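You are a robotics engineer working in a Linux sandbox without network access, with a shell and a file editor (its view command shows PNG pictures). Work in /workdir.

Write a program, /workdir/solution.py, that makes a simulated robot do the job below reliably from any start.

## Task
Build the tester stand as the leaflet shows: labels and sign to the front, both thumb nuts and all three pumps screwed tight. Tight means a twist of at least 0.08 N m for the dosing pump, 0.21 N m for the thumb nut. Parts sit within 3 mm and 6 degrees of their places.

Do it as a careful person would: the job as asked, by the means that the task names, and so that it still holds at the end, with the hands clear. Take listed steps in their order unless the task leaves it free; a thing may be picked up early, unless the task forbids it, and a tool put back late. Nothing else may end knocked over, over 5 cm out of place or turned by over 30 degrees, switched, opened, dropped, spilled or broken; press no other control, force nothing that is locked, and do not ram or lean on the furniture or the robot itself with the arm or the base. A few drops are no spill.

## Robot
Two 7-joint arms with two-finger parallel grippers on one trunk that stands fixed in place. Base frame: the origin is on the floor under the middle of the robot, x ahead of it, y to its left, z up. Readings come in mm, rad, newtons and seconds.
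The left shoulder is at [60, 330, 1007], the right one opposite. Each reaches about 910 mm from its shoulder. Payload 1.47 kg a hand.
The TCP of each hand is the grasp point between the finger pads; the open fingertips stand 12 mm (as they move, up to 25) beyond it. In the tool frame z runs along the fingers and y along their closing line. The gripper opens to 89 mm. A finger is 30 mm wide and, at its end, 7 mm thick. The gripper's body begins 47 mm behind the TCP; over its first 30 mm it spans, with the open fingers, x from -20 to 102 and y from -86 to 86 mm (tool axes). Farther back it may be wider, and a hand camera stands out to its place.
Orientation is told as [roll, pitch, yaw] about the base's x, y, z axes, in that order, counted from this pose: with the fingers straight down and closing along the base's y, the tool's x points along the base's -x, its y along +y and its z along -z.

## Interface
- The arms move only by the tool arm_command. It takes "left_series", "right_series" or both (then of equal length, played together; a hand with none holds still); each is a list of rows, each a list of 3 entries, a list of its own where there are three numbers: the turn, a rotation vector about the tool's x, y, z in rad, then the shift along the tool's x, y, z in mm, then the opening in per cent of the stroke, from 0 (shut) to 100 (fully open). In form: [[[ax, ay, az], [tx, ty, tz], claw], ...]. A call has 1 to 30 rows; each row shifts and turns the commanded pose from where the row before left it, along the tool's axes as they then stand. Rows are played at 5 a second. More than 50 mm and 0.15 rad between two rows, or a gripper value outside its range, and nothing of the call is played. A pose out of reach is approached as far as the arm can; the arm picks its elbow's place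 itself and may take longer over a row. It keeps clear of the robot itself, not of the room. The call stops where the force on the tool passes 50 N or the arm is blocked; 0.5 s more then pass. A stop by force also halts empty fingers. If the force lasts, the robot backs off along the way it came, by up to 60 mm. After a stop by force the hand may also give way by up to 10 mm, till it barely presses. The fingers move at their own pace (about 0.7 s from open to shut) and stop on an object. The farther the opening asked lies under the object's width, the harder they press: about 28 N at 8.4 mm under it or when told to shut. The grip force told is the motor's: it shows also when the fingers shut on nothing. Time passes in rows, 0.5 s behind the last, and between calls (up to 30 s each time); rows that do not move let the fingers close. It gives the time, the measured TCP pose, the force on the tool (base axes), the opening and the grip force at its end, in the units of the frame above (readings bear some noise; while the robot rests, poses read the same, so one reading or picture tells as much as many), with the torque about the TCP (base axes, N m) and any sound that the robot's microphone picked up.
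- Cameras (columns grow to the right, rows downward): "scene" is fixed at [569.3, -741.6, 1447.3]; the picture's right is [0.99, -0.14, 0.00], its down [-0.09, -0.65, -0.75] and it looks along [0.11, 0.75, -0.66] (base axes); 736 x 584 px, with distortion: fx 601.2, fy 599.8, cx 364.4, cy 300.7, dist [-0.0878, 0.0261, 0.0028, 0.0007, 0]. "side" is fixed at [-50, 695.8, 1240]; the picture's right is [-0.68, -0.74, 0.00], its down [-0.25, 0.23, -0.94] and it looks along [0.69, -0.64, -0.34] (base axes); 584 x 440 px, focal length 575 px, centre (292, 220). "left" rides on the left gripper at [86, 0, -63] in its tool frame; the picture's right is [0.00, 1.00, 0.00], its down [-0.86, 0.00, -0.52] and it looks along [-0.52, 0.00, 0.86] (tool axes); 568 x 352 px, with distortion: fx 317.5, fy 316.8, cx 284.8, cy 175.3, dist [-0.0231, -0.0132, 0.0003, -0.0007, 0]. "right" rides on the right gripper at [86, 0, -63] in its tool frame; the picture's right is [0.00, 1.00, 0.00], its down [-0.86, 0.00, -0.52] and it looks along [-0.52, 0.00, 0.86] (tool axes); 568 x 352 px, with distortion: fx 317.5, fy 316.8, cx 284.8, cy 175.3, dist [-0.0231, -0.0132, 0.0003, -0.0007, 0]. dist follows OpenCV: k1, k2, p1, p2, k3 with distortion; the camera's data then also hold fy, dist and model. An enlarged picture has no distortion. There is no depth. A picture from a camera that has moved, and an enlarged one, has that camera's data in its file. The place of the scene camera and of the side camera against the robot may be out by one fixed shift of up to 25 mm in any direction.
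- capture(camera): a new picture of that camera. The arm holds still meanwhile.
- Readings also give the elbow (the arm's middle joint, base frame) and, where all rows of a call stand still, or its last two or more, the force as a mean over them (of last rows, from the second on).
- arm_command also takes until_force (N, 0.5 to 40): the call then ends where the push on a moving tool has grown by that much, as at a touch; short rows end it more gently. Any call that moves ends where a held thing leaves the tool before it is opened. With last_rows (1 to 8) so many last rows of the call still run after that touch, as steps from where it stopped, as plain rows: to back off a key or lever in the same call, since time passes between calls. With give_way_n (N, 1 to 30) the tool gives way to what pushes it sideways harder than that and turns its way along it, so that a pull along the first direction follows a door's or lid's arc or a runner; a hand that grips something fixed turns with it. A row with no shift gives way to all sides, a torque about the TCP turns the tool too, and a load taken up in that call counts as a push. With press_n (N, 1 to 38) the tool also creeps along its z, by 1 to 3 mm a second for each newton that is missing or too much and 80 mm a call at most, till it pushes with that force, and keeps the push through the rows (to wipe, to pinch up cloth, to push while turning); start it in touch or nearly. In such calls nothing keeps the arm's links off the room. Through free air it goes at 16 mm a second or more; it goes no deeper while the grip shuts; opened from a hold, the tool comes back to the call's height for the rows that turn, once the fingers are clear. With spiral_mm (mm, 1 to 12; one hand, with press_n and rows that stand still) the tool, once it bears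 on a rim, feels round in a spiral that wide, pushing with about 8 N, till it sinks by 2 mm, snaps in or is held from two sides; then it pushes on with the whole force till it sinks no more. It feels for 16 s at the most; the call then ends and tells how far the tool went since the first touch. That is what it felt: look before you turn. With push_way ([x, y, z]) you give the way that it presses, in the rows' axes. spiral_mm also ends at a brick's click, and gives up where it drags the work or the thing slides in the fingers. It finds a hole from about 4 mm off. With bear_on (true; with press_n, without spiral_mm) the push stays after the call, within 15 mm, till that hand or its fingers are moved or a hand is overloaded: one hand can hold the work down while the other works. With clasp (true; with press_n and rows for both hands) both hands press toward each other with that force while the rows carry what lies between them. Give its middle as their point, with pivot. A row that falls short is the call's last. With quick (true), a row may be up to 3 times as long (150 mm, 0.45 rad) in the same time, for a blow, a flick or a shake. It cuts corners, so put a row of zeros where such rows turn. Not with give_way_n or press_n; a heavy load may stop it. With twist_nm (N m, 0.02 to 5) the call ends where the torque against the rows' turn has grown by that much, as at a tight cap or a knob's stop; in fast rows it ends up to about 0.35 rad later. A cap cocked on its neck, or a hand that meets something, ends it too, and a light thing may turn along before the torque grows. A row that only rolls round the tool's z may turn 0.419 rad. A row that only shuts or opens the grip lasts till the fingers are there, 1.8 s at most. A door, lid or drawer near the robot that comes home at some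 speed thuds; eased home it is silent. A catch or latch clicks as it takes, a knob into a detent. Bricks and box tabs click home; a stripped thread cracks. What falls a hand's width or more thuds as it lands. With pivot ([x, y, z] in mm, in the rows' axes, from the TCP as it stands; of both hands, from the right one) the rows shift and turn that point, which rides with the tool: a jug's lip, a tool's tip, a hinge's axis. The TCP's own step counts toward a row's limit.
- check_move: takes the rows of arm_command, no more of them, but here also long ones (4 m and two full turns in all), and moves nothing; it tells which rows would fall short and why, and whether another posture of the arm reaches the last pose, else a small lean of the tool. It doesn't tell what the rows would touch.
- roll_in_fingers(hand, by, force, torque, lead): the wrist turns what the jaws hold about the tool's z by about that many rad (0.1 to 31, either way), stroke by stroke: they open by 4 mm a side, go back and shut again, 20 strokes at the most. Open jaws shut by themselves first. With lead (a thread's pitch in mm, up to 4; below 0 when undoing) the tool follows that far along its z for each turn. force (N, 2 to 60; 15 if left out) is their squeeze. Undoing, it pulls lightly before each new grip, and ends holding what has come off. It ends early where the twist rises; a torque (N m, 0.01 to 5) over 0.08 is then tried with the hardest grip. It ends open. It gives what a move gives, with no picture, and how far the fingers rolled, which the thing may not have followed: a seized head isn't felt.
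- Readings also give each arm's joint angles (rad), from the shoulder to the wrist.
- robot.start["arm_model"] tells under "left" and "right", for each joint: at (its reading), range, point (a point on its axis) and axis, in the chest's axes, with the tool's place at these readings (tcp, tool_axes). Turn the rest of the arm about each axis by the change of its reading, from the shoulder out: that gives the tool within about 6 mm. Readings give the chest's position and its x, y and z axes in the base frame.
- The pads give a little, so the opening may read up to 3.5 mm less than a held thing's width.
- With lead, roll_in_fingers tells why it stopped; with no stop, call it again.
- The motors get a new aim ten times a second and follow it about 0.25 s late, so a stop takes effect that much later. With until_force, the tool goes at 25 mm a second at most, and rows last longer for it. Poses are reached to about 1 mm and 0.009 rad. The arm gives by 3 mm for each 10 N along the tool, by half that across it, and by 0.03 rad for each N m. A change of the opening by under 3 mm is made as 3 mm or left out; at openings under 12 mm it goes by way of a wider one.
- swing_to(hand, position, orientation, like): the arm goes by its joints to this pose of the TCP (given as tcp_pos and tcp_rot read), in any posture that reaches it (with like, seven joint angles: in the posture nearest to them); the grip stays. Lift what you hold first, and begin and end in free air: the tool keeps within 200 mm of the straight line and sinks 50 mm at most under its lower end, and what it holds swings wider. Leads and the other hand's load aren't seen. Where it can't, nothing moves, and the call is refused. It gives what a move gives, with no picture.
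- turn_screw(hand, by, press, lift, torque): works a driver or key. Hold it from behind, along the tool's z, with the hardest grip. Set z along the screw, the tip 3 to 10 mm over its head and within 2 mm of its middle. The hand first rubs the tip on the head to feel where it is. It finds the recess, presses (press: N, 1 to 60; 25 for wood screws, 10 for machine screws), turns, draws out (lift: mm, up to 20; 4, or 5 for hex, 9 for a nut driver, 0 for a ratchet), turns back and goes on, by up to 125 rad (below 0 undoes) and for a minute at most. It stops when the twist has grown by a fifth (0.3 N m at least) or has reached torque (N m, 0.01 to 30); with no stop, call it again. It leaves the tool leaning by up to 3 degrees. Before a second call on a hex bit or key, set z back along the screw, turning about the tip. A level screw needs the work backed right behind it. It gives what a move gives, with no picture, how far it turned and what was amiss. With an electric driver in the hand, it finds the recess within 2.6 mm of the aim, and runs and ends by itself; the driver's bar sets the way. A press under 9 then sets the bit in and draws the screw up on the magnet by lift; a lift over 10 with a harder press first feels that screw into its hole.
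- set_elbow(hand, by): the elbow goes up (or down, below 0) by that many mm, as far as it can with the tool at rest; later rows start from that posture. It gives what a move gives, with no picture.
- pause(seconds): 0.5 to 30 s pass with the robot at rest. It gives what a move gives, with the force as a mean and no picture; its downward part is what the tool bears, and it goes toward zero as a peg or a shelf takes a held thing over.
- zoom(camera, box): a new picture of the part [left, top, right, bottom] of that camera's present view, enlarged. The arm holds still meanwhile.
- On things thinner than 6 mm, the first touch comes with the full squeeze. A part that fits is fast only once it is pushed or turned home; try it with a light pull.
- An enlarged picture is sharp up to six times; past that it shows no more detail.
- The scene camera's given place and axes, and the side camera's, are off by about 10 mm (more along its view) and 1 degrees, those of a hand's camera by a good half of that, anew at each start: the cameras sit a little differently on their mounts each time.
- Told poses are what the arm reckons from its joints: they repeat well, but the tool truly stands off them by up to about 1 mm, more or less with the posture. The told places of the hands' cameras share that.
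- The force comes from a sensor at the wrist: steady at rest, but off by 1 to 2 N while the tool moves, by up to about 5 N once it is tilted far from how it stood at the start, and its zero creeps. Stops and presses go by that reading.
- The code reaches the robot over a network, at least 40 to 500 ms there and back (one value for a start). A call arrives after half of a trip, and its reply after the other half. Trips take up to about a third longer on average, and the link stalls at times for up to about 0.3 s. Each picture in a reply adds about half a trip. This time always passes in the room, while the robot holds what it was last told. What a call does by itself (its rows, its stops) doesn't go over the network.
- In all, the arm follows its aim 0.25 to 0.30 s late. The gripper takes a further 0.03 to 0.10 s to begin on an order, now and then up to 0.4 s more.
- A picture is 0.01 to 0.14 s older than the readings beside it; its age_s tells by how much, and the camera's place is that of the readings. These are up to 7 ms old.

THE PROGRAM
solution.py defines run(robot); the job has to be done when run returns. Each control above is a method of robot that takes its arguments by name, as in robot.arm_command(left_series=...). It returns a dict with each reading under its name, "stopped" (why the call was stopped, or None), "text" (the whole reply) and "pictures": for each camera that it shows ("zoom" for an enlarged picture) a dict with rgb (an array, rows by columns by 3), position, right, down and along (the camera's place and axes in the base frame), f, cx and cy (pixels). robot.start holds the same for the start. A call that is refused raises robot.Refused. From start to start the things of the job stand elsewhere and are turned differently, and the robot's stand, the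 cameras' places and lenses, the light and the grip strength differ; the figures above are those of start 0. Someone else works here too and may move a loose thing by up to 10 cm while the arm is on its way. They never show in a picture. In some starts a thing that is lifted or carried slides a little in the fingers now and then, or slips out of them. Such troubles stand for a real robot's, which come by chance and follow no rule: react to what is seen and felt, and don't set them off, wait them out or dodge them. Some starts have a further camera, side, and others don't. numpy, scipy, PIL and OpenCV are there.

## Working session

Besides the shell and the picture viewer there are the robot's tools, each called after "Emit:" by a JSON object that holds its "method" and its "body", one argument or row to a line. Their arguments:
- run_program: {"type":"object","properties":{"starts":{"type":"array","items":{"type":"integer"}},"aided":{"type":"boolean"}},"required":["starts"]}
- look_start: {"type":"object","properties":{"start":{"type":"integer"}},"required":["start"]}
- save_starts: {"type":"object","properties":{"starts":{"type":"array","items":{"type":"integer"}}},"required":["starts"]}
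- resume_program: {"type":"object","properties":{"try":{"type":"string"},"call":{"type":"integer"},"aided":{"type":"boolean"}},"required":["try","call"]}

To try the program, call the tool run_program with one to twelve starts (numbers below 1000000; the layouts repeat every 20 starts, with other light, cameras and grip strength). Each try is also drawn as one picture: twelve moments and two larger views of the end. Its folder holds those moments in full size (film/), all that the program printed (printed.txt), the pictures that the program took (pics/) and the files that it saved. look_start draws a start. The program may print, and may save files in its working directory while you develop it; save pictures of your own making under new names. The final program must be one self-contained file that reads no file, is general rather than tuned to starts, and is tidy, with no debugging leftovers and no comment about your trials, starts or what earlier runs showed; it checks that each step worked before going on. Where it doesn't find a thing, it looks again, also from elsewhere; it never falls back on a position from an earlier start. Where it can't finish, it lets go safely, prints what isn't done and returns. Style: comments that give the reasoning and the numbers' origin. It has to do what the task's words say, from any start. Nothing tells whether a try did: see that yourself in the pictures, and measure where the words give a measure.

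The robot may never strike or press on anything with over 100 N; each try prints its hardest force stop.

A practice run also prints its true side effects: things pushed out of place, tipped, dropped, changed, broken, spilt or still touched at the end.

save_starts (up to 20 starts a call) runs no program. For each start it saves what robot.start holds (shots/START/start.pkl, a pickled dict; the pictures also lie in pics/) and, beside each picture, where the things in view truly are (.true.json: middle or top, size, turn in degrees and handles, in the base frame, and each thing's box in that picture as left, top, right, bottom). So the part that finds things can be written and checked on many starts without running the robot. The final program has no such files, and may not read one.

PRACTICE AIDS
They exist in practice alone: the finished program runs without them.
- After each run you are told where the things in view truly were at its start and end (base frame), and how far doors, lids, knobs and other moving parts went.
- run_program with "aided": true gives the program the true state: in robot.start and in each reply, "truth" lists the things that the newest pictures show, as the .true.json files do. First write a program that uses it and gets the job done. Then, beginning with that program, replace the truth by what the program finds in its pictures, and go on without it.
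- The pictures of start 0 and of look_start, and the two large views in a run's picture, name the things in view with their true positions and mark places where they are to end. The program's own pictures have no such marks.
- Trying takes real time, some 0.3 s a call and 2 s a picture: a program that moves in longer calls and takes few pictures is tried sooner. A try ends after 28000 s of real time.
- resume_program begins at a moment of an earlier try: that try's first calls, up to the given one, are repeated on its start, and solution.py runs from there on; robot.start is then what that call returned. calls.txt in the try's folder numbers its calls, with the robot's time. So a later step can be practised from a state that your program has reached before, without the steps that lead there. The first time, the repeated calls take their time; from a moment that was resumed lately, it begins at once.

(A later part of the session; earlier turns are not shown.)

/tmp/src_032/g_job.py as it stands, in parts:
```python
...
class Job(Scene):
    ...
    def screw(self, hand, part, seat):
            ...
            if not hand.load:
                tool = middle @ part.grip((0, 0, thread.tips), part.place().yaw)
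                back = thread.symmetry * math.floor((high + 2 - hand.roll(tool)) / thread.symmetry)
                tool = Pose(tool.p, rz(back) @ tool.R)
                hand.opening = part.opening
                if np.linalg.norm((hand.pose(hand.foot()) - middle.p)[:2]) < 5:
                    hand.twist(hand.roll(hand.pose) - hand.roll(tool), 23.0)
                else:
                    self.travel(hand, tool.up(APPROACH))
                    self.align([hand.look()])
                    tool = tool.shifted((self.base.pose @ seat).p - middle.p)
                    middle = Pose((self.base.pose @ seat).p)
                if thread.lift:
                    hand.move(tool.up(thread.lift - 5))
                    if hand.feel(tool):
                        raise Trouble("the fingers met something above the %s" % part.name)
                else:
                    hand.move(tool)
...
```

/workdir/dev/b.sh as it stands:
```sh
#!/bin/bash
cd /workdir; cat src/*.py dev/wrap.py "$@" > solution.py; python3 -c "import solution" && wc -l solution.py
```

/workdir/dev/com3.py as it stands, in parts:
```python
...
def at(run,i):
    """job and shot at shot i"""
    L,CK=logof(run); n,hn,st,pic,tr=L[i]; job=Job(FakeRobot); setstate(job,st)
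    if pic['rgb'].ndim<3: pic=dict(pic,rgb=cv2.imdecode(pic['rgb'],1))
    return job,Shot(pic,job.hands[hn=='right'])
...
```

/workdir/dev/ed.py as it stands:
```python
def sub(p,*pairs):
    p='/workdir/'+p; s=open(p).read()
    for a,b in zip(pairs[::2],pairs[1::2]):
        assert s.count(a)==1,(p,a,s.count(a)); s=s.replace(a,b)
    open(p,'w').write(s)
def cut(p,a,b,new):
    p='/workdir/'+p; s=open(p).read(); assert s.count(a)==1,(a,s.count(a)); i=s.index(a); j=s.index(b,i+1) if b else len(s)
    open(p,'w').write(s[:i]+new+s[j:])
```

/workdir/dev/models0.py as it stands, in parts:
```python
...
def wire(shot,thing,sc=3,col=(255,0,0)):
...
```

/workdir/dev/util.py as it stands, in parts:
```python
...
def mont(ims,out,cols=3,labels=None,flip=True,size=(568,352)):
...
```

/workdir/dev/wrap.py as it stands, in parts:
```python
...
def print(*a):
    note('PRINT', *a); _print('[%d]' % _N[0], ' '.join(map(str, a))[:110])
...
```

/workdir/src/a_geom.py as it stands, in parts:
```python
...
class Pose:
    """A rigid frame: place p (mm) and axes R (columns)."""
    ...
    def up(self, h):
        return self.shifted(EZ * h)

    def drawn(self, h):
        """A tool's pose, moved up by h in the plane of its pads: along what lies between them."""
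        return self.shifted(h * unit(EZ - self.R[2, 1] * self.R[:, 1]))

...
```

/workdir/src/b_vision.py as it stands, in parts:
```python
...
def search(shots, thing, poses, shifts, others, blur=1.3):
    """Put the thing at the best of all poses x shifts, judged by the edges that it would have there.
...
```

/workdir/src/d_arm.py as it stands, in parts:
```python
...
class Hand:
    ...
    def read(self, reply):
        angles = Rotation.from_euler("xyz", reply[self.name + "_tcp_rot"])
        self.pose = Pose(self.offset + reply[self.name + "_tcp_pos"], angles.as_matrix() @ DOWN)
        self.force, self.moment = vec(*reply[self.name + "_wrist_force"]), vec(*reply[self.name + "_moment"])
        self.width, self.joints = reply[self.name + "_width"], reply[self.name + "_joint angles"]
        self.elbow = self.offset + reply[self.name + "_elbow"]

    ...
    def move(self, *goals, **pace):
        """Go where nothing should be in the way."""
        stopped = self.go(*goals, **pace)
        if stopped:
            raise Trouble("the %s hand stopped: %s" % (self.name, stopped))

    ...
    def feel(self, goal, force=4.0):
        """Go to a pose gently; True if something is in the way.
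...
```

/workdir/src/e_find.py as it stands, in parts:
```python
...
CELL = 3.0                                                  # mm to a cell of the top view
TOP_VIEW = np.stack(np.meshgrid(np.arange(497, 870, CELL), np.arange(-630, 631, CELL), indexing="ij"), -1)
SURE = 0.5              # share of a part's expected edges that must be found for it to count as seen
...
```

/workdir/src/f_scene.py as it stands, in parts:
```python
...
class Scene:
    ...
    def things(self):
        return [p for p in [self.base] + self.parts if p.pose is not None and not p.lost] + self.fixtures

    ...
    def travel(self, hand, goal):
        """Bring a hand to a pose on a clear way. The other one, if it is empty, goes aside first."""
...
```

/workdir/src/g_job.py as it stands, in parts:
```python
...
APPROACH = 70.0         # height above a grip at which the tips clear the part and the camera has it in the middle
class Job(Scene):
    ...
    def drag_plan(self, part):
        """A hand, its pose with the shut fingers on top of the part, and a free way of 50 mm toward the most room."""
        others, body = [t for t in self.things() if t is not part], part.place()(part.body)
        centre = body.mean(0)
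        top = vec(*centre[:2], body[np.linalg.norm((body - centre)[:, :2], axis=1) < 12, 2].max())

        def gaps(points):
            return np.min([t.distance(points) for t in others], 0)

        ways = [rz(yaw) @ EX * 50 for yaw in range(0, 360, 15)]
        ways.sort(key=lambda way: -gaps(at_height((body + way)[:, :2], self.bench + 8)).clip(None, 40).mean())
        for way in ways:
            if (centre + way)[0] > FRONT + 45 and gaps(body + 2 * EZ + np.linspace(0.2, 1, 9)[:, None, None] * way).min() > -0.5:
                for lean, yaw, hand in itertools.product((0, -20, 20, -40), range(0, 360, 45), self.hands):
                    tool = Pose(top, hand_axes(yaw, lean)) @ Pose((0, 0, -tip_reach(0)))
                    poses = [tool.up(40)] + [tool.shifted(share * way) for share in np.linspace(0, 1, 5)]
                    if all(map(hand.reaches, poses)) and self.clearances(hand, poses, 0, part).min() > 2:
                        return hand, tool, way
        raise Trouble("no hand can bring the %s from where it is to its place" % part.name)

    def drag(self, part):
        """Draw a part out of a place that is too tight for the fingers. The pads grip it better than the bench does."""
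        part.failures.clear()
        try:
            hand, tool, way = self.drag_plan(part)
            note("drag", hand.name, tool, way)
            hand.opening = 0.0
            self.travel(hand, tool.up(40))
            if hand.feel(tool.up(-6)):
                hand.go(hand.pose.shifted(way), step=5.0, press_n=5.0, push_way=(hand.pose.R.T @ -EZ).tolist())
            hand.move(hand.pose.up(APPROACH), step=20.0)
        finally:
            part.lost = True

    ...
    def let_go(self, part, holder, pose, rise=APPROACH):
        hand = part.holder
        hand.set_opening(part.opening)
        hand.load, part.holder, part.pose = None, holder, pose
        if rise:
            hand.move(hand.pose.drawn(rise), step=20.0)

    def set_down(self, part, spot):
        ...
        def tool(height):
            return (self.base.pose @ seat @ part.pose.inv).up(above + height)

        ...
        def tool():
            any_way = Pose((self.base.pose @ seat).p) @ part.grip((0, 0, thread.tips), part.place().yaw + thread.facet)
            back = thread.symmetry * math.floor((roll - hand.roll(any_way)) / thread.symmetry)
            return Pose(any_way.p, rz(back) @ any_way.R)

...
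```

View /workdir/pics/m.png

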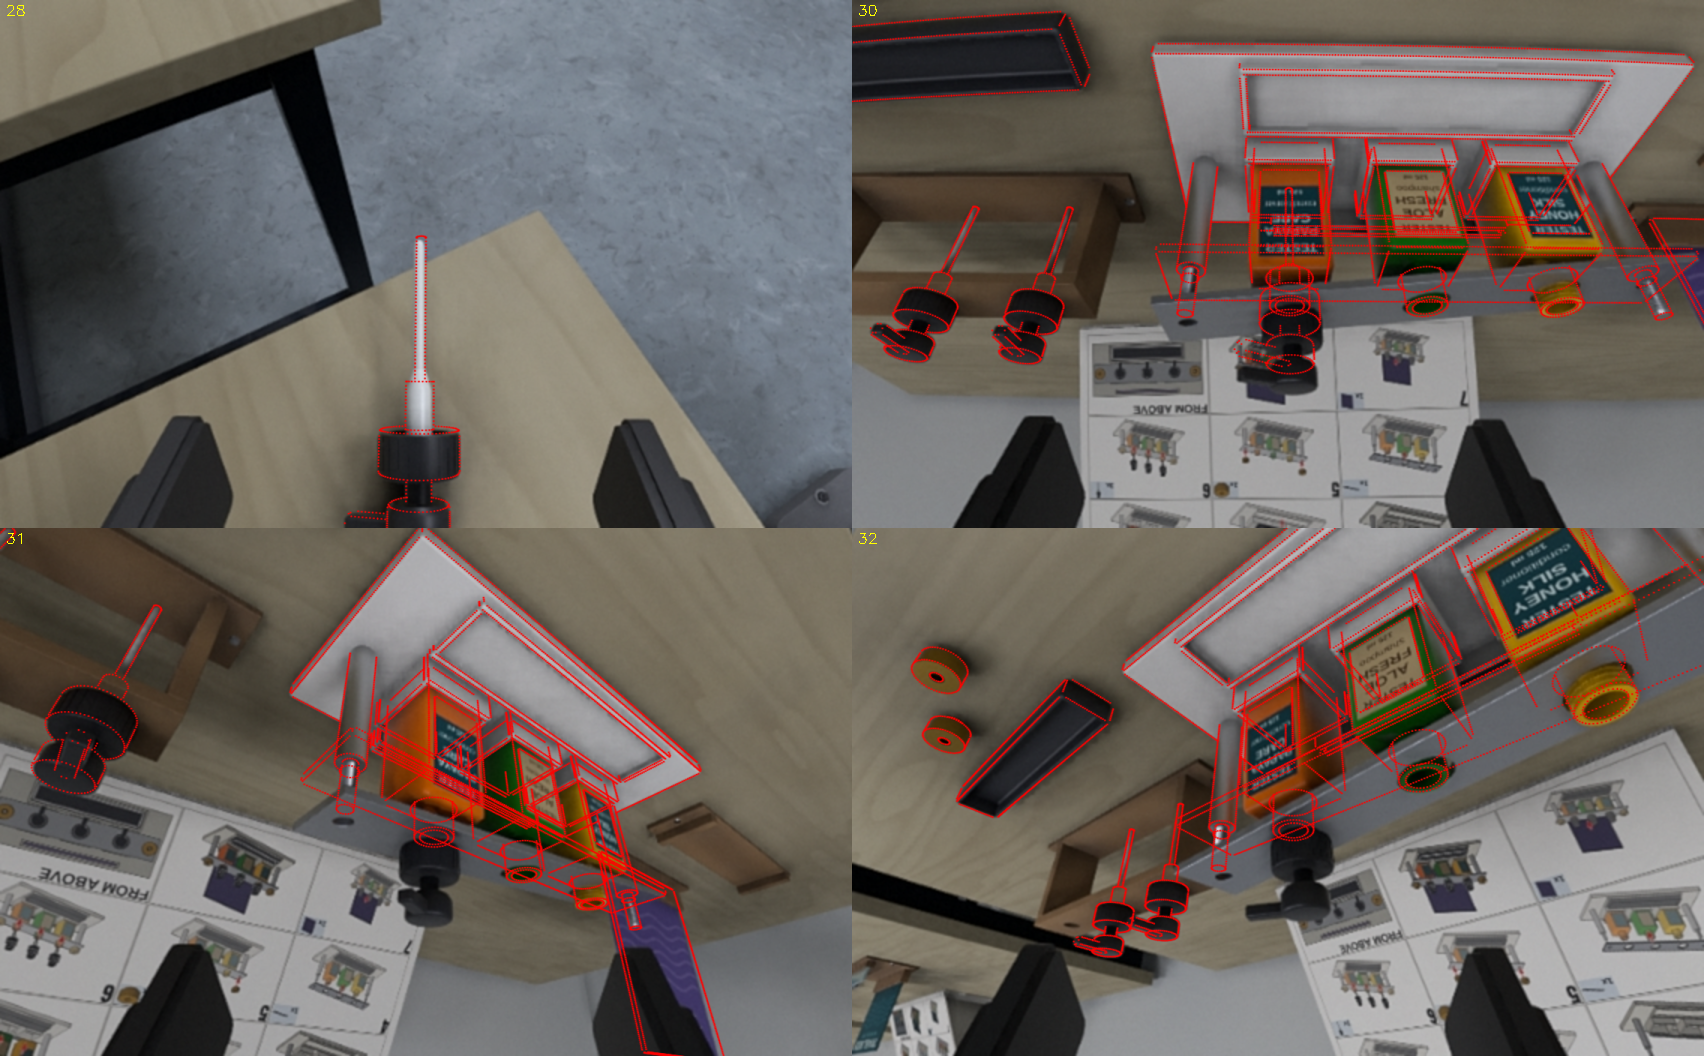

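```bash
cd /workdir; dev/T 067_start20 125 145; cat > /tmp/a.py <<'E'
exec(open('/workdir/dev/com3.py').read())
import re
out=[]
for run in ('067_start22','067_start27'):
    T=open(f'/workdir/runs/{run}/trace.txt').read().split('\n')
    k=[i for i,l in enumerate(T) if 'check dosing pump True' in l][0]
    ids=[int(re.search(r'shot (\d+)',l).group(1)) for l in T[:k] if 'capt' in l]
    print(run,ids[-2:])
    for i in ids[-2:]:
        j,s=at(run,i); out.append(wire(s,[t for t in j.things() if t.tone is not None],sc=2))
j,s=at('067_start20',29); out.append(wire(s,[t for t in j.things() if t.tone is not None],sc=2))
mont(out,'pics/m.png',cols=2,labels=list(range(len(out))),flip=False,size=(852,528))
E
python3 /tmp/a.py
```

```text
125 capt r shot 28
126 r n=1  (608.8, -556.6, 840.4; yaw 62.3, tilt 56.3) F[-0.4  0.2  0.1] w=43.5
127 r n=2  (609.4, -555.3, 825.1; yaw 62.9, tilt 56.5) F[-0.6  0.1  0.2] w=43.5
128 r n=15 {'until_force': 4.0} (609.3, -555.2, 769.9; yaw 62.4, tilt 56.4) F[-0.4  0.2  0.4] w=43.5
129 r n=1  (609.3, -555.2, 769.9; yaw 62.4, tilt 56.4) F[-0.4  0.1  0.4] w=30.9
130 r n=24 {'until_force': 12.0} (608.9, -555.5, 860.9; yaw 62.9, tilt 56.4) F[-0.5  0.   0. ] w=30.9
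131 r n=30  (641.3, -181.9, 886.2; yaw -106.5, tilt 20.5) F[-0.2 -0.4  0.4] w=30.9
132 r n=18  (700.0, -61.7, 989.2; yaw -45.1, tilt 45.1) F[0.3 0.2 0.3] w=30.9
133 capt r shot 29
   # sight ('dosing pump', (4.7, -0.0, 27.2; yaw -110.8, tilt 45.0)) None 
134 r n=3  (699.1, -61.0, 962.6; yaw -44.6, tilt 45.1) F[-0.1 -0.2  0.3] w=30.9
135 r n=2  (698.4, -61.0, 962.0; yaw -45.2, tilt 45.1) F[0.  0.1 0.4] w=30.9
136 r n=2  (698.3, -60.9, 963.2; yaw -44.6, tilt 44.6) F[-0.2 -0.3  0.1] w=30.9
137 r n=2  (699.2, -61.3, 962.6; yaw -45.2, tilt 45.1) F[-0.1 -0.1  0.3] w=30.9
138 r n=24 {'until_force': 4.0} (698.8, -60.3, 876.7; yaw -44.7, tilt 45.1) F[ 0.3 -0.4  0.9] w=30.9 STOP row 24 (right hand): touch
139 r n=2  (698.6, -60.2, 878.8; yaw -44.7, tilt 45.0) F[-0.2  0.1  0.3] w=30.9
140 r n=4 {'until_force': 4.0} (698.9, -61.1, 876.7; yaw -44.6, tilt 45.0) F[-0.1  0.   0.9] w=30.9 STOP row 4 (right hand): touch
   # short dosing pump 0.0
141 r n=1  (698.9, -61.1, 876.7; yaw -44.6, tilt 45.0) F[0.  0.  0.4] w=42.5
142 r n=5  (699.1, -61.0, 947.0; yaw -44.6, tilt 45.0) F[ 0.1 -0.1  0.2] w=42.5
143 r n=8  (605.3, -81.1, 967.6; yaw -0.0, tilt 24.3) F[-0.1  0.1  0.2] w=88.7
144 capt r shot 30
   # check dosing pump True 1.4 2.2 (1.2, 0.4, 2.1; yaw -0.1, tilt 0.4)
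145 r n=30  (623.8, -126.9, 966.8; yaw 136.6, tilt 24.4) F[-0.5 -0.1 -0.1] w=88.7
067_start22 [30, 31]
067_start27 [28, 29]
```

View /workdir/pics/m.png

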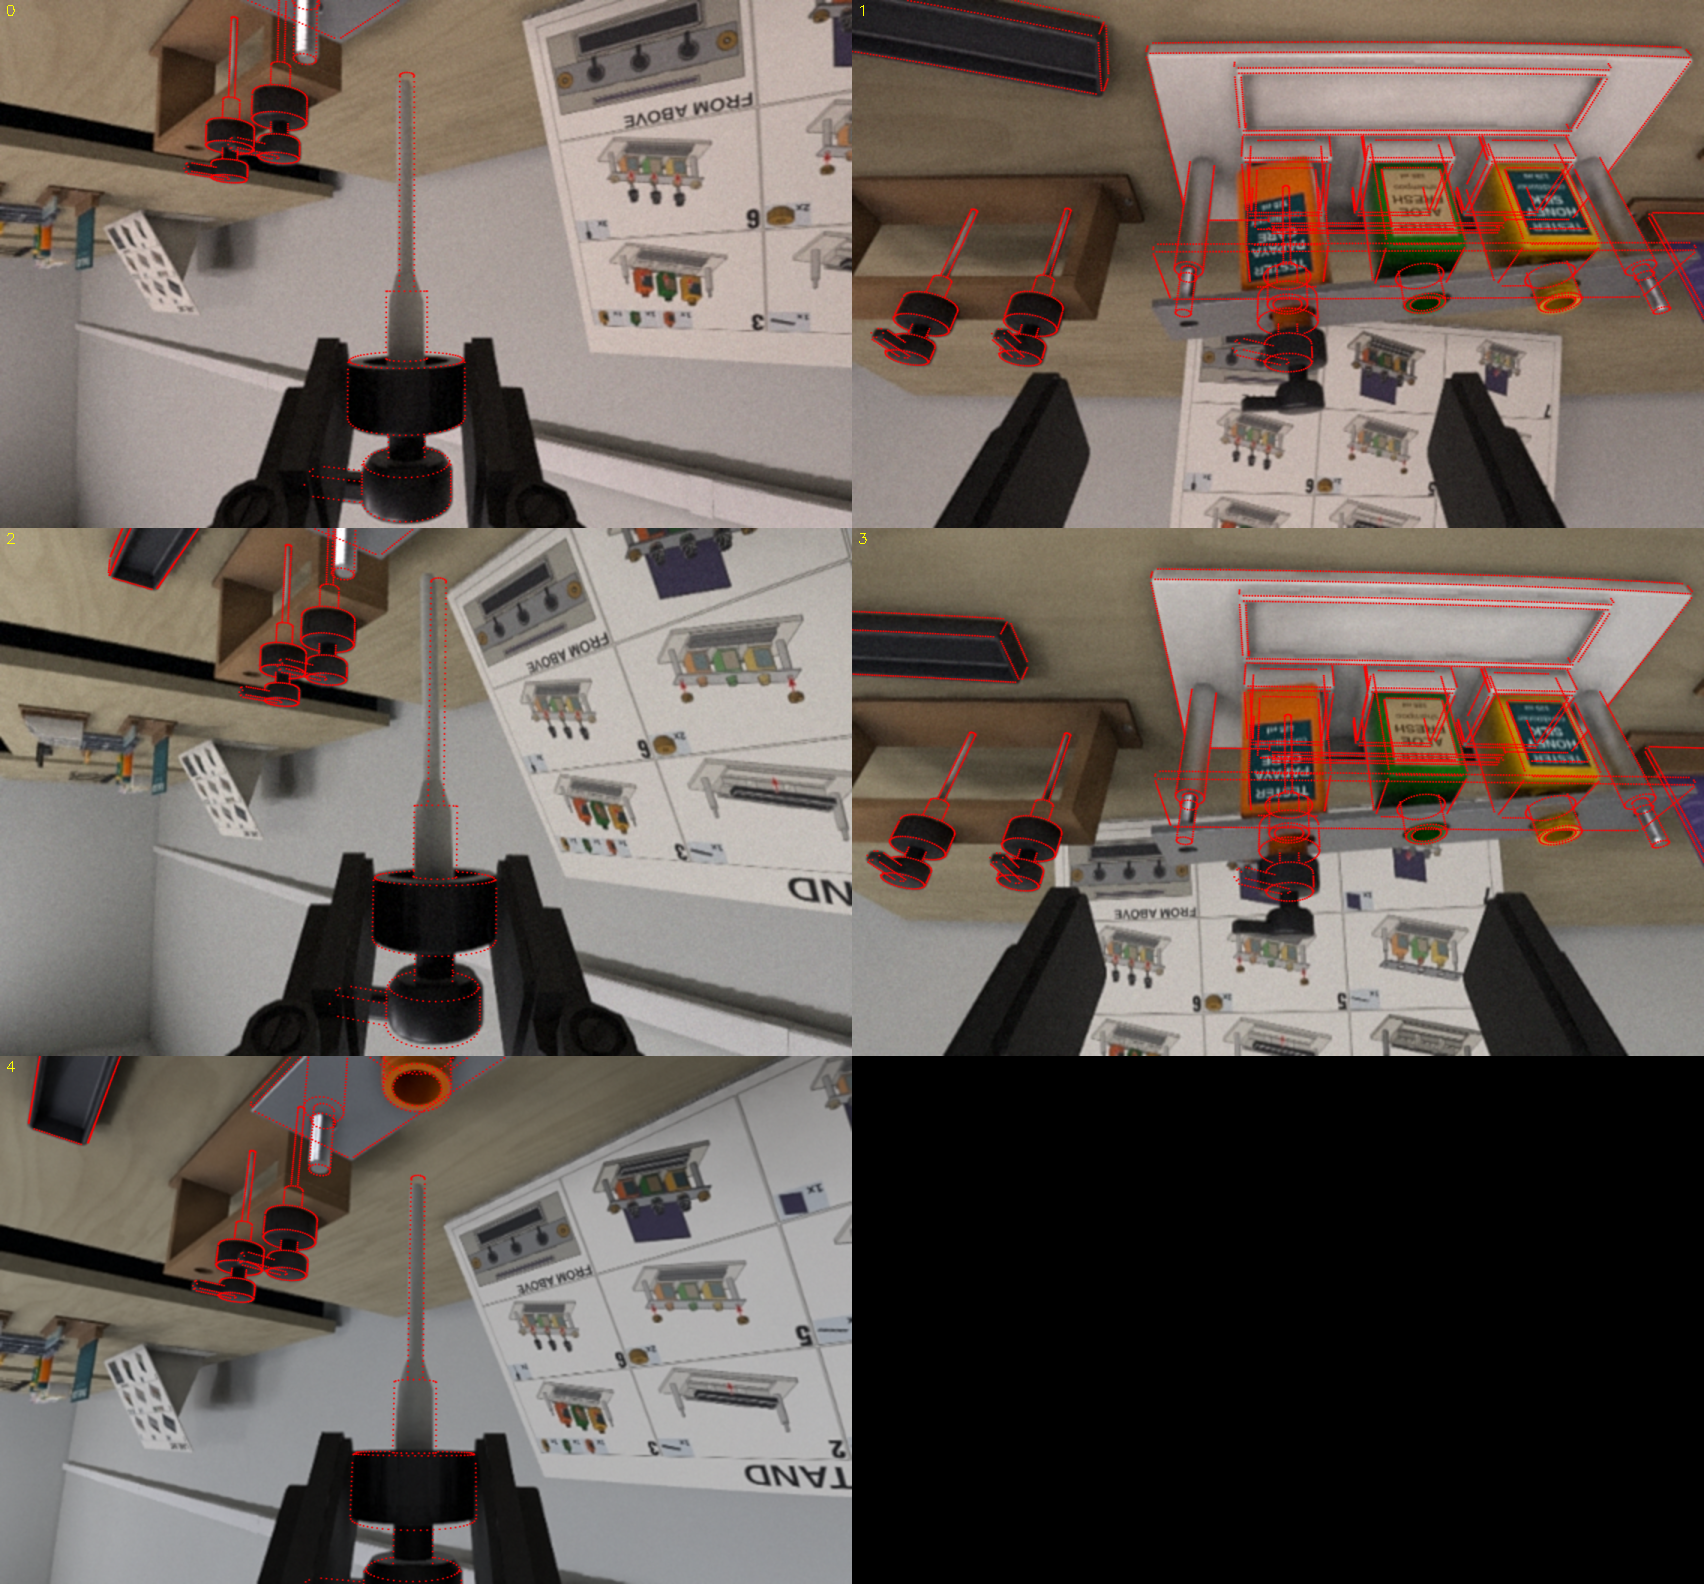

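```bash
cd /workdir; cat src/a_geom.py; grep -n "drawn(" src/*.py | cut -c1-170
```

```text
import collections
import functools
import itertools
import math
from typing import NamedTuple

import cv2
import numpy as np
from scipy.optimize import linprog
from scipy.spatial.transform import Rotation

EX, EY, EZ = np.eye(3)
DOWN = np.diag([-1.0, 1.0, -1.0])      # tool axes at roll = pitch = yaw = 0


def vec(*a):
    return np.array(a, float)


def unit(v):
    return v / (np.linalg.norm(v, axis=-1, keepdims=True) + 1e-12)


def turn(rotvec):
    return Rotation.from_rotvec(rotvec).as_matrix()


def turn_of(R):
    return Rotation.from_matrix(R).as_rotvec()


def rz(deg):
    return turn(EZ * math.radians(deg))


def rx(deg):
    return turn(EX * math.radians(deg))


def ry(deg):
    return turn(EY * math.radians(deg))


def wrap(deg, period=360.0):
    return (deg + period / 2) % period - period / 2


class Pose:
    """A rigid frame: place p (mm) and axes R (columns)."""

    def __init__(self, p=(0, 0, 0), R=None):
        self.p = np.array(p, float)
        self.R = np.eye(3) if R is None else np.array(R, float)

    def __matmul__(self, other):
        return Pose(self.R @ other.p + self.p, self.R @ other.R)

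    def __call__(self, points):
        return np.asarray(points, float) @ self.R.T + self.p

    def __repr__(self):
        return "(%.1f, %.1f, %.1f; yaw %.1f, tilt %.1f)" % (*self.p, self.yaw, self.tilt)

    @property
    def inv(self):
        return Pose(-self.R.T @ self.p, self.R.T)

    @property
    def yaw(self):
        return math.degrees(math.atan2(-self.R[0, 1], self.R[1, 1]))

    @property
    def tilt(self):
        return math.degrees(math.acos(min(1.0, abs(self.R[2, 2]))))

    def shifted(self, d):
        return Pose(self.p + d, self.R)

    def up(self, h):
        return self.shifted(EZ * h)

    def drawn(self, h):
        """A tool's pose, moved up by h in the plane of its pads: along what lies between them."""
        return self.shifted(h * unit(EZ - self.R[2, 1] * self.R[:, 1]))

    def nudged(self, d):
        """Shifted by d[:3] and turned about its own origin by d[3:], both in the parent's axes."""
        return Pose(self.p + d[:3], turn(d[3:]) @ self.R)


def angle_between(a, b):
    """The turn from one pose to another, in degrees."""
    return math.degrees(np.linalg.norm(turn_of(a.R.T @ b.R)))


def hand_axes(yaw, lean=0.0):
    """Tool axes for a yaw and a lean about the closing line; a positive lean lowers the camera's side."""
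    return rz(yaw) @ ry(-lean) @ DOWN
src/a_geom.py:82:    def drawn(self, h):
src/g_job.py:30:        return self.clearances(hand, [tool.drawn(h) for h in (0, 25, 50)], part.opening, part, loaded=False).min()
src/g_job.py:141:        self.travel(hand, (part.pose @ grip).drawn(APPROACH))
src/g_job.py:150:        hand.move(tool.drawn(APPROACH - 15))
src/g_job.py:229:            hand.move(hand.pose.drawn(rise), step=20.0)
src/g_job.py:289:                    hand.go(hand.pose.up(part.depth + 10) if hand.load else hand.pose.drawn(APPROACH), step=15.0)
```

```bash
cd /workdir; cp -r src dev/old/src_067; cat > /tmp/e.py <<'E'
exec(open('/workdir/dev/ed.py').read())
sub('src/g_job.py','''        if rise:
            hand.move(hand.pose.drawn(rise), step=20.0)
''','''        if isinstance(part, Pump) and hand.pose.tilt > 30:      # its nozzle may stand out above a finger
            hand.move(hand.pose @ Pose((0, 0, -30)), step=10.0)
        if rise:
            hand.move(hand.pose.drawn(rise), step=20.0)
''',
'''poses = [tool.up(40)] + [tool.shifted''','''poses = [tool.up(APPROACH)] + [tool.shifted''',
'''            self.travel(hand, tool.up(40))
            if hand.feel(tool.up(-6)):''','''            self.travel(hand, tool.up(APPROACH))
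            if hand.feel(tool.up(-6)):''')
sub('src/e_find.py','np.arange(497, 870, CELL)','np.arange(497, 852, CELL)')
E
python3 /tmp/e.py; grep -n "TOP_VIEW =" src/e_find.py; dev/b.sh
```

```text
8:TOP_VIEW = np.stack(np.meshgrid(np.arange(497, 852, CELL), np.arange(-630, 631, CELL), indexing="ij"), -1)
2279 solution.py
```

Emit:
{"method": "run_program", "body": {
  "starts": [140,141,142,143,144,145,146,147,148,149,150,151]
}}

```text
start 140: the program ran to its end; ended at 1185 s after 482 calls; force stops 0; side effects: none; picture: runs/068_start140/film.png
truly, at the start (base frame, mm): tester bottle middle [586.0, 307.0, 792.0], turned -70.0 degrees; tester bottle middle [567.0, 406.0, 792.0], turned -103.0 degrees; tester bottle middle [568.0, 216.0, 792.0], turned -81.0 degrees; locking plate middle [685.0, 330.0, 758.0], turned -90.0 degrees; drip tray middle [638.0, -281.0, 749.0], turned -87.0 degrees; tester sign middle [770.0, 290.0, 841.0], turned -90.0 degrees; dosing pump middle [748.0, -230.0, 812.0], turned -90.0 degrees; dosing pump middle [748.0, -300.0, 812.0], turned -90.0 degrees; dosing pump middle [748.0, -370.0, 812.0], turned -90.0 degrees; thumb nut middle [558.0, -235.0, 748.0], turned -74.0 degrees; thumb nut middle [586.0, -297.0, 748.0], turned -90.0 degrees
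truly, at the end (base frame, mm): tester bottle middle [710.0, 72.0, 806.0], turned -92.0 degrees; tester bottle middle [710.0, 0.0, 806.0], turned -91.0 degrees; tester bottle middle [710.0, -72.0, 806.0], turned -92.0 degrees; locking plate middle [711.0, 0.0, 839.0], turned -90.0 degrees; drip tray middle [660.0, 1.0, 763.0], turned -90.0 degrees; tester sign middle [758.0, 0.0, 849.0], turned -90.0 degrees; dosing pump middle [704.0, 72.0, 827.0], turned -92.0 degrees; dosing pump middle [704.0, 0.0, 827.0], turned -90.0 degrees; dosing pump middle [703.0, -72.0, 827.0], turned -89.0 degrees; thumb nut middle [710.0, 126.0, 850.0], turned -81.0 degrees; thumb nut middle [710.0, -126.0, 850.0], turned -119.0 degrees
[481] The stand is built.
calls 482 shots 64 wall 2169

start 141: the program ran to its end; ended at 1127 s after 467 calls; force stops 0; side effects: none; picture: runs/068_start141/film.png
truly, at the start (base frame, mm): tester bottle middle [608.0, 303.0, 792.0], turned -88.0 degrees; tester bottle middle [572.0, 406.0, 792.0], turned -137.0 degrees; tester bottle middle [577.0, 151.0, 792.0], turned -111.0 degrees; locking plate middle [685.0, 330.0, 758.0], turned -90.0 degrees; drip tray middle [664.0, -268.0, 749.0], turned -91.0 degrees; tester sign middle [770.0, 290.0, 841.0], turned -90.0 degrees; dosing pump middle [748.0, -230.0, 812.0], turned -90.0 degrees; dosing pump middle [748.0, -300.0, 812.0], turned -90.0 degrees; dosing pump middle [748.0, -370.0, 812.0], turned -90.0 degrees; thumb nut middle [583.0, -94.0, 748.0], turned -74.0 degrees; thumb nut middle [550.0, -201.0, 748.0], turned -91.0 degrees; tester stand base middle [700.0, 0.0, 801.0], turned -90.0 degrees
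truly, at the end (base frame, mm): tester bottle middle [710.0, 72.0, 806.0], turned -92.0 degrees; tester bottle middle [710.0, 0.0, 806.0], turned -91.0 degrees; tester bottle middle [710.0, -72.0, 806.0], turned -91.0 degrees; locking plate middle [711.0, 0.0, 839.0], turned -90.0 degrees; drip tray middle [659.0, 0.0, 763.0], turned -90.0 degrees; tester sign middle [757.0, 0.0, 849.0], turned -90.0 degrees; dosing pump middle [703.0, 72.0, 827.0], turned -89.0 degrees; dosing pump middle [703.0, 0.0, 827.0], turned -88.0 degrees; dosing pump middle [703.0, -72.0, 827.0], turned -92.0 degrees; thumb nut middle [710.0, 126.0, 850.0], turned -109.0 degrees; thumb nut middle [710.0, -126.0, 850.0], turned -120.0 degrees
[466] The stand is built.
calls 467 shots 62 wall 2076

start 142: the program ran to its end; ended at 1369 s after 611 calls; force stops 0; side effects: none; picture: runs/068_start142/film.png
truly, at the start (base frame, mm): tester bottle middle [580.0, 296.0, 792.0], turned -68.0 degrees; tester bottle middle [542.0, 411.0, 792.0], turned -118.0 degrees; tester bottle middle [553.0, 110.0, 792.0], turned -99.0 degrees; locking plate middle [685.0, 330.0, 758.0], turned -90.0 degrees; drip tray middle [615.0, -262.0, 749.0], turned -104.0 degrees; tester sign middle [770.0, 290.0, 841.0], turned -90.0 degrees; dosing pump middle [748.0, -230.0, 812.0], turned -90.0 degrees; dosing pump middle [748.0, -300.0, 812.0], turned -90.0 degrees; dosing pump middle [748.0, -370.0, 812.0], turned -90.0 degrees; thumb nut middle [542.0, -121.0, 748.0], turned -97.0 degrees; thumb nut middle [535.0, -291.0, 748.0], turned -105.0 degrees; tester stand base middle [700.0, 0.0, 801.0], turned -90.0 degrees
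truly, at the end (base frame, mm): tester bottle middle [710.0, 71.0, 806.0], turned -92.0 degrees; tester bottle middle [710.0, -1.0, 806.0], turned -91.0 degrees; tester bottle middle [710.0, -73.0, 806.0], turned -91.0 degrees; locking plate middle [710.0, -1.0, 839.0], turned -90.0 degrees; drip tray middle [659.0, 0.0, 763.0], turned -90.0 degrees; tester sign middle [757.0, 0.0, 849.0], turned -90.0 degrees; dosing pump middle [703.0, 72.0, 827.0], turned -92.0 degrees; dosing pump middle [703.0, 0.0, 827.0], turned -92.0 degrees; dosing pump middle [704.0, -72.0, 827.0], turned -93.0 degrees; thumb nut middle [710.0, 125.0, 850.0], turned -57.0 degrees; thumb nut middle [710.0, -127.0, 850.0], turned -143.0 degrees
[193] trouble: the fingers shut to 14.5 mm on the thumb nut
[610] The stand is built.
calls 611 shots 79 wall 2434

start 143: the program ran to its end; ended at 1317 s after 556 calls; force stops 0; side effects: none; picture: runs/068_start143/film.png
truly, at the start (base frame, mm): tester bottle middle [586.0, 312.0, 792.0], turned -93.0 degrees; tester bottle middle [540.0, 410.0, 792.0], turned -113.0 degrees; tester bottle middle [560.0, 209.0, 792.0], turned -81.0 degrees; locking plate middle [685.0, 330.0, 758.0], turned -90.0 degrees; drip tray middle [611.0, -264.0, 749.0], turned -87.0 degrees; tester sign middle [770.0, 290.0, 841.0], turned -90.0 degrees; dosing pump middle [748.0, -230.0, 812.0], turned -90.0 degrees; dosing pump middle [748.0, -300.0, 812.0], turned -90.0 degrees; dosing pump middle [748.0, -370.0, 812.0], turned -90.0 degrees; thumb nut middle [548.0, -218.0, 748.0], turned -116.0 degrees; thumb nut middle [543.0, -270.0, 748.0], turned -105.0 degrees; tester stand base middle [700.0, 0.0, 801.0], turned -90.0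 degrees
truly, at the end (base frame, mm): tester bottle middle [708.0, 71.0, 806.0], turned -91.0 degrees; tester bottle middle [709.0, -1.0, 806.0], turned -91.0 degrees; tester bottle middle [709.0, -73.0, 806.0], turned -91.0 degrees; locking plate middle [708.0, -2.0, 839.0], turned -89.0 degrees; drip tray middle [658.0, -2.0, 763.0], turned -89.0 degrees; tester sign middle [754.0, 0.0, 849.0], turned -89.0 degrees; dosing pump middle [701.0, 71.0, 827.0], turned -91.0 degrees; dosing pump middle [702.0, -1.0, 827.0], turned -91.0 degrees; dosing pump middle [703.0, -73.0, 827.0], turned -92.0 degrees; thumb nut middle [708.0, 125.0, 850.0], turned -124.0 degrees; thumb nut middle [710.0, -127.0, 850.0], turned -136.0 degrees
[555] The stand is built.
calls 556 shots 70 wall 2380

start 144: the program ran to its end; ended at 1513 s after 648 calls; force stops 0; side effects: none; picture: runs/068_start144/film.png
truly, at the start (base frame, mm): tester bottle middle [574.0, 296.0, 792.0], turned -74.0 degrees; tester bottle middle [609.0, 414.0, 792.0], turned -105.0 degrees; tester bottle middle [559.0, 200.0, 792.0], turned -104.0 degrees; locking plate middle [685.0, 330.0, 758.0], turned -90.0 degrees; drip tray middle [651.0, -296.0, 749.0], turned -89.0 degrees; tester sign middle [770.0, 290.0, 841.0], turned -90.0 degrees; dosing pump middle [748.0, -230.0, 812.0], turned -90.0 degrees; dosing pump middle [748.0, -300.0, 812.0], turned -90.0 degrees; dosing pump middle [748.0, -370.0, 812.0], turned -90.0 degrees; thumb nut middle [549.0, -212.0, 748.0], turned -61.0 degrees; thumb nut middle [577.0, -282.0, 748.0], turned -76.0 degrees
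truly, at the end (base frame, mm): tester bottle middle [710.0, 72.0, 806.0], turned -92.0 degrees; tester bottle middle [710.0, -1.0, 806.0], turned -91.0 degrees; tester bottle middle [710.0, -72.0, 806.0], turned -92.0 degrees; locking plate middle [711.0, -2.0, 839.0], turned -90.0 degrees; drip tray middle [659.0, -1.0, 763.0], turned -90.0 degrees; tester sign middle [757.0, -1.0, 849.0], turned -90.0 degrees; dosing pump middle [704.0, 72.0, 827.0], turned -90.0 degrees; dosing pump middle [703.0, -1.0, 827.0], turned -90.0 degrees; dosing pump middle [703.0, -72.0, 827.0], turned -92.0 degrees; thumb nut middle [710.0, 126.0, 850.0], turned -98.0 degrees; thumb nut middle [710.0, -126.0, 850.0], turned -95.0 degrees
[31] trouble: the fingers met something above the drip tray
[647] The stand is built.
calls 648 shots 94 wall 2604

start 145: the program ran to its end; ended at 1763 s after 632 calls; force stops 0; side effects: none; picture: runs/068_start145/film.png
truly, at the start (base frame, mm): tester bottle middle [570.0, 307.0, 792.0], turned -83.0 degrees; tester bottle middle [571.0, 402.0, 792.0], turned -112.0 degrees; tester bottle middle [555.0, 98.0, 792.0], turned -59.0 degrees; locking plate middle [685.0, 330.0, 758.0], turned -90.0 degrees; drip tray middle [676.0, -271.0, 749.0], turned -96.0 degrees; tester sign middle [770.0, 290.0, 841.0], turned -90.0 degrees; dosing pump middle [748.0, -230.0, 812.0], turned -90.0 degrees; dosing pump middle [748.0, -300.0, 812.0], turned -90.0 degrees; dosing pump middle [748.0, -370.0, 812.0], turned -90.0 degrees; thumb nut middle [541.0, -252.0, 748.0], turned -67.0 degrees; thumb nut middle [594.0, -183.0, 748.0], turned -85.0 degrees; tester stand base middle [700.0, 0.0, 801.0], turned -90.0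 degrees
truly, at the end (base frame, mm): tester bottle middle [710.0, 72.0, 806.0], turned -92.0 degrees; tester bottle middle [710.0, 0.0, 806.0], turned -91.0 degrees; tester bottle middle [710.0, -72.0, 806.0], turned -92.0 degrees; locking plate middle [709.0, -1.0, 839.0], turned -90.0 degrees; drip tray middle [658.0, 0.0, 763.0], turned -90.0 degrees; tester sign middle [855.0, 231.0, 761.0], turned -87.0 degrees; dosing pump middle [703.0, 72.0, 827.0], turned -90.0 degrees; dosing pump middle [703.0, 0.0, 827.0], turned -91.0 degrees; dosing pump middle [703.0, -72.0, 827.0], turned -93.0 degrees; thumb nut middle [710.0, -126.0, 850.0], turned -94.0 degrees; thumb nut middle [710.0, 126.0, 850.0], turned 17.0 degrees
[193] trouble: the fingers shut to 14.8 mm on the thumb nut
[488] trouble: the left hand stopped: stopped in row 5 (left hand): the held thing left the tool; the commanded pose
[552] trouble: the sign does not get any nearer to its place
[604] trouble: the sign does not get any nearer to its place
[609] trouble: no hand can bring the sign from where it is to its place
[621] trouble: no hand can bring the sign from where it is to its place
[623] trouble: no hand can bring the sign from where it is to its place
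[625] trouble: no hand can bring the sign from where it is to its place
[627] trouble: no hand can bring the sign from where it is to its place
[629] trouble: no hand can bring the sign from where it is to its place
[631] trouble: no hand can bring the sign from where it is to its place
[631] Given up: the sign could not be fitted. Not done: sign.
calls 632 shots 95 wall 2851

start 146: the program ran to its end; ended at 1369 s after 595 calls; force stops 0; side effects: none; picture: runs/068_start146/film.png
truly, at the start (base frame, mm): tester bottle middle [546.0, 298.0, 792.0], turned -83.0 degrees; tester bottle middle [557.0, 398.0, 792.0], turned -137.0 degrees; tester bottle middle [614.0, 252.0, 792.0], turned -84.0 degrees; locking plate middle [685.0, 330.0, 758.0], turned -90.0 degrees; drip tray middle [639.0, -278.0, 749.0], turned -70.0 degrees; tester sign middle [770.0, 290.0, 841.0], turned -90.0 degrees; dosing pump middle [748.0, -230.0, 812.0], turned -90.0 degrees; dosing pump middle [748.0, -300.0, 812.0], turned -90.0 degrees; dosing pump middle [748.0, -370.0, 812.0], turned -90.0 degrees; thumb nut middle [555.0, -186.0, 748.0], turned -60.0 degrees; thumb nut middle [533.0, -315.0, 748.0], turned -65.0 degrees
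truly, at the end (base frame, mm): tester bottle middle [710.0, 72.0, 806.0], turned -91.0 degrees; tester bottle middle [710.0, 0.0, 806.0], turned -91.0 degrees; tester bottle middle [710.0, -72.0, 806.0], turned -91.0 degrees; locking plate middle [711.0, 0.0, 839.0], turned -90.0 degrees; drip tray middle [659.0, 0.0, 763.0], turned -90.0 degrees; tester sign middle [757.0, 0.0, 849.0], turned -90.0 degrees; dosing pump middle [703.0, 72.0, 827.0], turned -93.0 degrees; dosing pump middle [703.0, 0.0, 827.0], turned -92.0 degrees; dosing pump middle [703.0, -72.0, 827.0], turned -89.0 degrees; thumb nut middle [709.0, 126.0, 850.0], turned -97.0 degrees; thumb nut middle [710.0, -126.0, 850.0], turned -96.0 degrees
[594] The stand is built.
calls 595 shots 72 wall 2504

start 147: the program ran to its end; ended at 1200 s after 543 calls; force stops 0; side effects: none; picture: runs/068_start147/film.png
truly, at the start (base frame, mm): tester bottle middle [594.0, 295.0, 792.0], turned -61.0 degrees; tester bottle middle [575.0, 397.0, 792.0], turned -75.0 degrees; tester bottle middle [591.0, 191.0, 792.0], turned -93.0 degrees; locking plate middle [685.0, 330.0, 758.0], turned -90.0 degrees; drip tray middle [677.0, -334.0, 749.0], turned -94.0 degrees; tester sign middle [770.0, 290.0, 841.0], turned -90.0 degrees; dosing pump middle [748.0, -230.0, 812.0], turned -90.0 degrees; dosing pump middle [748.0, -300.0, 812.0], turned -90.0 degrees; dosing pump middle [748.0, -370.0, 812.0], turned -90.0 degrees; thumb nut middle [558.0, -221.0, 748.0], turned -102.0 degrees; thumb nut middle [585.0, -284.0, 748.0], turned -68.0 degrees; tester stand base middle [700.0, 0.0, 801.0], turned -90.0 degrees
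truly, at the end (base frame, mm): tester bottle middle [710.0, 71.0, 806.0], turned -92.0 degrees; tester bottle middle [710.0, 0.0, 806.0], turned -91.0 degrees; tester bottle middle [710.0, -72.0, 806.0], turned -92.0 degrees; locking plate middle [710.0, -1.0, 839.0], turned -90.0 degrees; drip tray middle [659.0, -1.0, 763.0], turned -90.0 degrees; tester sign middle [757.0, -1.0, 849.0], turned -90.0 degrees; dosing pump middle [703.0, 71.0, 827.0], turned -89.0 degrees; dosing pump middle [703.0, 0.0, 827.0], turned -91.0 degrees; dosing pump middle [703.0, -72.0, 827.0], turned -92.0 degrees; thumb nut middle [710.0, 125.0, 850.0], turned -120.0 degrees; thumb nut middle [710.0, -127.0, 850.0], turned -98.0 degrees
[542] The stand is built.
calls 543 shots 76 wall 2307

start 148: the program ran to its end; ended at 1274 s after 536 calls; force stops 0; side effects: none; picture: runs/068_start148/film.png
truly, at the start (base frame, mm): tester bottle middle [568.0, 293.0, 792.0], turned -95.0 degrees; tester bottle middle [571.0, 422.0, 792.0], turned -112.0 degrees; tester bottle middle [606.0, 198.0, 792.0], turned -80.0 degrees; locking plate middle [685.0, 330.0, 758.0], turned -90.0 degrees; drip tray middle [634.0, -264.0, 749.0], turned -99.0 degrees; tester sign middle [770.0, 290.0, 841.0], turned -90.0 degrees; dosing pump middle [748.0, -230.0, 812.0], turned -90.0 degrees; dosing pump middle [748.0, -300.0, 812.0], turned -90.0 degrees; dosing pump middle [748.0, -370.0, 812.0], turned -90.0 degrees; thumb nut middle [536.0, -256.0, 748.0], turned -116.0 degrees; thumb nut middle [565.0, -336.0, 748.0], turned -87.0 degrees
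truly, at the end (base frame, mm): tester bottle middle [710.0, 72.0, 806.0], turned -91.0 degrees; tester bottle middle [710.0, 0.0, 806.0], turned -91.0 degrees; tester bottle middle [710.0, -72.0, 806.0], turned -92.0 degrees; locking plate middle [711.0, -2.0, 839.0], turned -90.0 degrees; drip tray middle [659.0, -1.0, 763.0], turned -90.0 degrees; tester sign middle [757.0, 0.0, 849.0], turned -90.0 degrees; dosing pump middle [703.0, 72.0, 827.0], turned -93.0 degrees; dosing pump middle [703.0, 0.0, 827.0], turned -92.0 degrees; dosing pump middle [703.0, -72.0, 827.0], turned -93.0 degrees; thumb nut middle [710.0, 126.0, 850.0], turned -125.0 degrees; thumb nut middle [710.0, -126.0, 850.0], turned -116.0 degrees
[56] trouble: the drip tray is not in its seat
[535] The stand is built.
calls 536 shots 73 wall 2301

start 149: the program ran to its end; ended at 1018 s after 472 calls; force stops 0; side effects: none; picture: runs/068_start149/film.png
truly, at the start (base frame, mm): tester bottle middle [562.0, 318.0, 792.0], turned -97.0 degrees; tester bottle middle [563.0, 417.0, 792.0], turned -112.0 degrees; tester bottle middle [568.0, 149.0, 792.0], turned -98.0 degrees; locking plate middle [685.0, 330.0, 758.0], turned -90.0 degrees; drip tray middle [668.0, -313.0, 749.0], turned -89.0 degrees; tester sign middle [770.0, 290.0, 841.0], turned -90.0 degrees; dosing pump middle [748.0, -230.0, 812.0], turned -90.0 degrees; dosing pump middle [748.0, -300.0, 812.0], turned -90.0 degrees; dosing pump middle [748.0, -370.0, 812.0], turned -90.0 degrees; thumb nut middle [563.0, -177.0, 748.0], turned -124.0 degrees; thumb nut middle [554.0, -309.0, 748.0], turned -112.0 degrees
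truly, at the end (base frame, mm): tester bottle middle [709.0, 72.0, 806.0], turned -91.0 degrees; tester bottle middle [710.0, 0.0, 806.0], turned -91.0 degrees; tester bottle middle [710.0, -72.0, 806.0], turned -91.0 degrees; locking plate middle [710.0, 1.0, 839.0], turned -90.0 degrees; drip tray middle [658.0, 1.0, 763.0], turned -90.0 degrees; tester sign middle [757.0, 0.0, 849.0], turned -90.0 degrees; dosing pump middle [703.0, 72.0, 827.0], turned -90.0 degrees; dosing pump middle [703.0, 0.0, 827.0], turned -92.0 degrees; dosing pump middle [703.0, -72.0, 827.0], turned -93.0 degrees; thumb nut middle [709.0, 126.0, 850.0], turned -150.0 degrees; thumb nut middle [710.0, -126.0, 850.0], turned -143.0 degrees
[471] The stand is built.
calls 472 shots 63 wall 1995

start 150: the program ran to its end; ended at 1273 s after 585 calls; force stops 0; side effects: none; picture: runs/068_start150/film.png
truly, at the start (base frame, mm): tester bottle middle [546.0, 310.0, 792.0], turned -98.0 degrees; tester bottle middle [575.0, 417.0, 792.0], turned -125.0 degrees; tester bottle middle [574.0, 198.0, 792.0], turned -82.0 degrees; locking plate middle [685.0, 330.0, 758.0], turned -90.0 degrees; drip tray middle [643.0, -266.0, 749.0], turned -96.0 degrees; tester sign middle [770.0, 290.0, 841.0], turned -90.0 degrees; dosing pump middle [748.0, -230.0, 812.0], turned -90.0 degrees; dosing pump middle [748.0, -300.0, 812.0], turned -90.0 degrees; dosing pump middle [748.0, -370.0, 812.0], turned -90.0 degrees; thumb nut middle [580.0, -206.0, 748.0], turned -103.0 degrees; thumb nut middle [540.0, -260.0, 748.0], turned -112.0 degrees; tester stand base middle [700.0, 0.0, 801.0], turned -90.0 degrees
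truly, at the end (base frame, mm): tester bottle middle [710.0, 71.0, 806.0], turned -92.0 degrees; tester bottle middle [710.0, -1.0, 806.0], turned -92.0 degrees; tester bottle middle [709.0, -73.0, 806.0], turned -92.0 degrees; locking plate middle [710.0, 0.0, 839.0], turned -90.0 degrees; drip tray middle [659.0, 0.0, 763.0], turned -90.0 degrees; tester sign middle [755.0, 0.0, 849.0], turned -90.0 degrees; dosing pump middle [703.0, 72.0, 827.0], turned -93.0 degrees; dosing pump middle [703.0, 0.0, 827.0], turned -93.0 degrees; dosing pump middle [703.0, -72.0, 827.0], turned -93.0 degrees; thumb nut middle [710.0, 125.0, 850.0], turned -119.0 degrees; thumb nut middle [709.0, -127.0, 850.0], turned -127.0 degrees
[584] The stand is built.
calls 585 shots 71 wall 2356

start 151: the program ran to its end; ended at 1053 s after 484 calls; force stops 0; side effects: none; picture: runs/068_start151/film.png
truly, at the start (base frame, mm): tester bottle middle [582.0, 298.0, 792.0], turned -103.0 degrees; tester bottle middle [546.0, 394.0, 792.0], turned -86.0 degrees; tester bottle middle [571.0, 140.0, 792.0], turned -90.0 degrees; locking plate middle [685.0, 330.0, 758.0], turned -90.0 degrees; drip tray middle [672.0, -257.0, 749.0], turned -88.0 degrees; tester sign middle [770.0, 290.0, 841.0], turned -90.0 degrees; dosing pump middle [748.0, -230.0, 812.0], turned -90.0 degrees; dosing pump middle [748.0, -300.0, 812.0], turned -90.0 degrees; dosing pump middle [748.0, -370.0, 812.0], turned -90.0 degrees; thumb nut middle [585.0, -216.0, 748.0], turned -67.0 degrees; thumb nut middle [556.0, -266.0, 748.0], turned -85.0 degrees
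truly, at the end (base frame, mm): tester bottle middle [710.0, 71.0, 806.0], turned -92.0 degrees; tester bottle middle [710.0, 0.0, 806.0], turned -91.0 degrees; tester bottle middle [710.0, -73.0, 806.0], turned -92.0 degrees; locking plate middle [711.0, -2.0, 839.0], turned -90.0 degrees; drip tray middle [660.0, 0.0, 763.0], turned -90.0 degrees; tester sign middle [757.0, 0.0, 849.0], turned -90.0 degrees; dosing pump middle [704.0, 72.0, 827.0], turned -91.0 degrees; dosing pump middle [703.0, -1.0, 827.0], turned -88.0 degrees; dosing pump middle [703.0, -72.0, 827.0], turned -93.0 degrees; thumb nut middle [711.0, 125.0, 850.0], turned -92.0 degrees; thumb nut middle [710.0, -127.0, 850.0], turned -112.0 degrees
[483] The stand is built.
calls 484 shots 64 wall 2010
```

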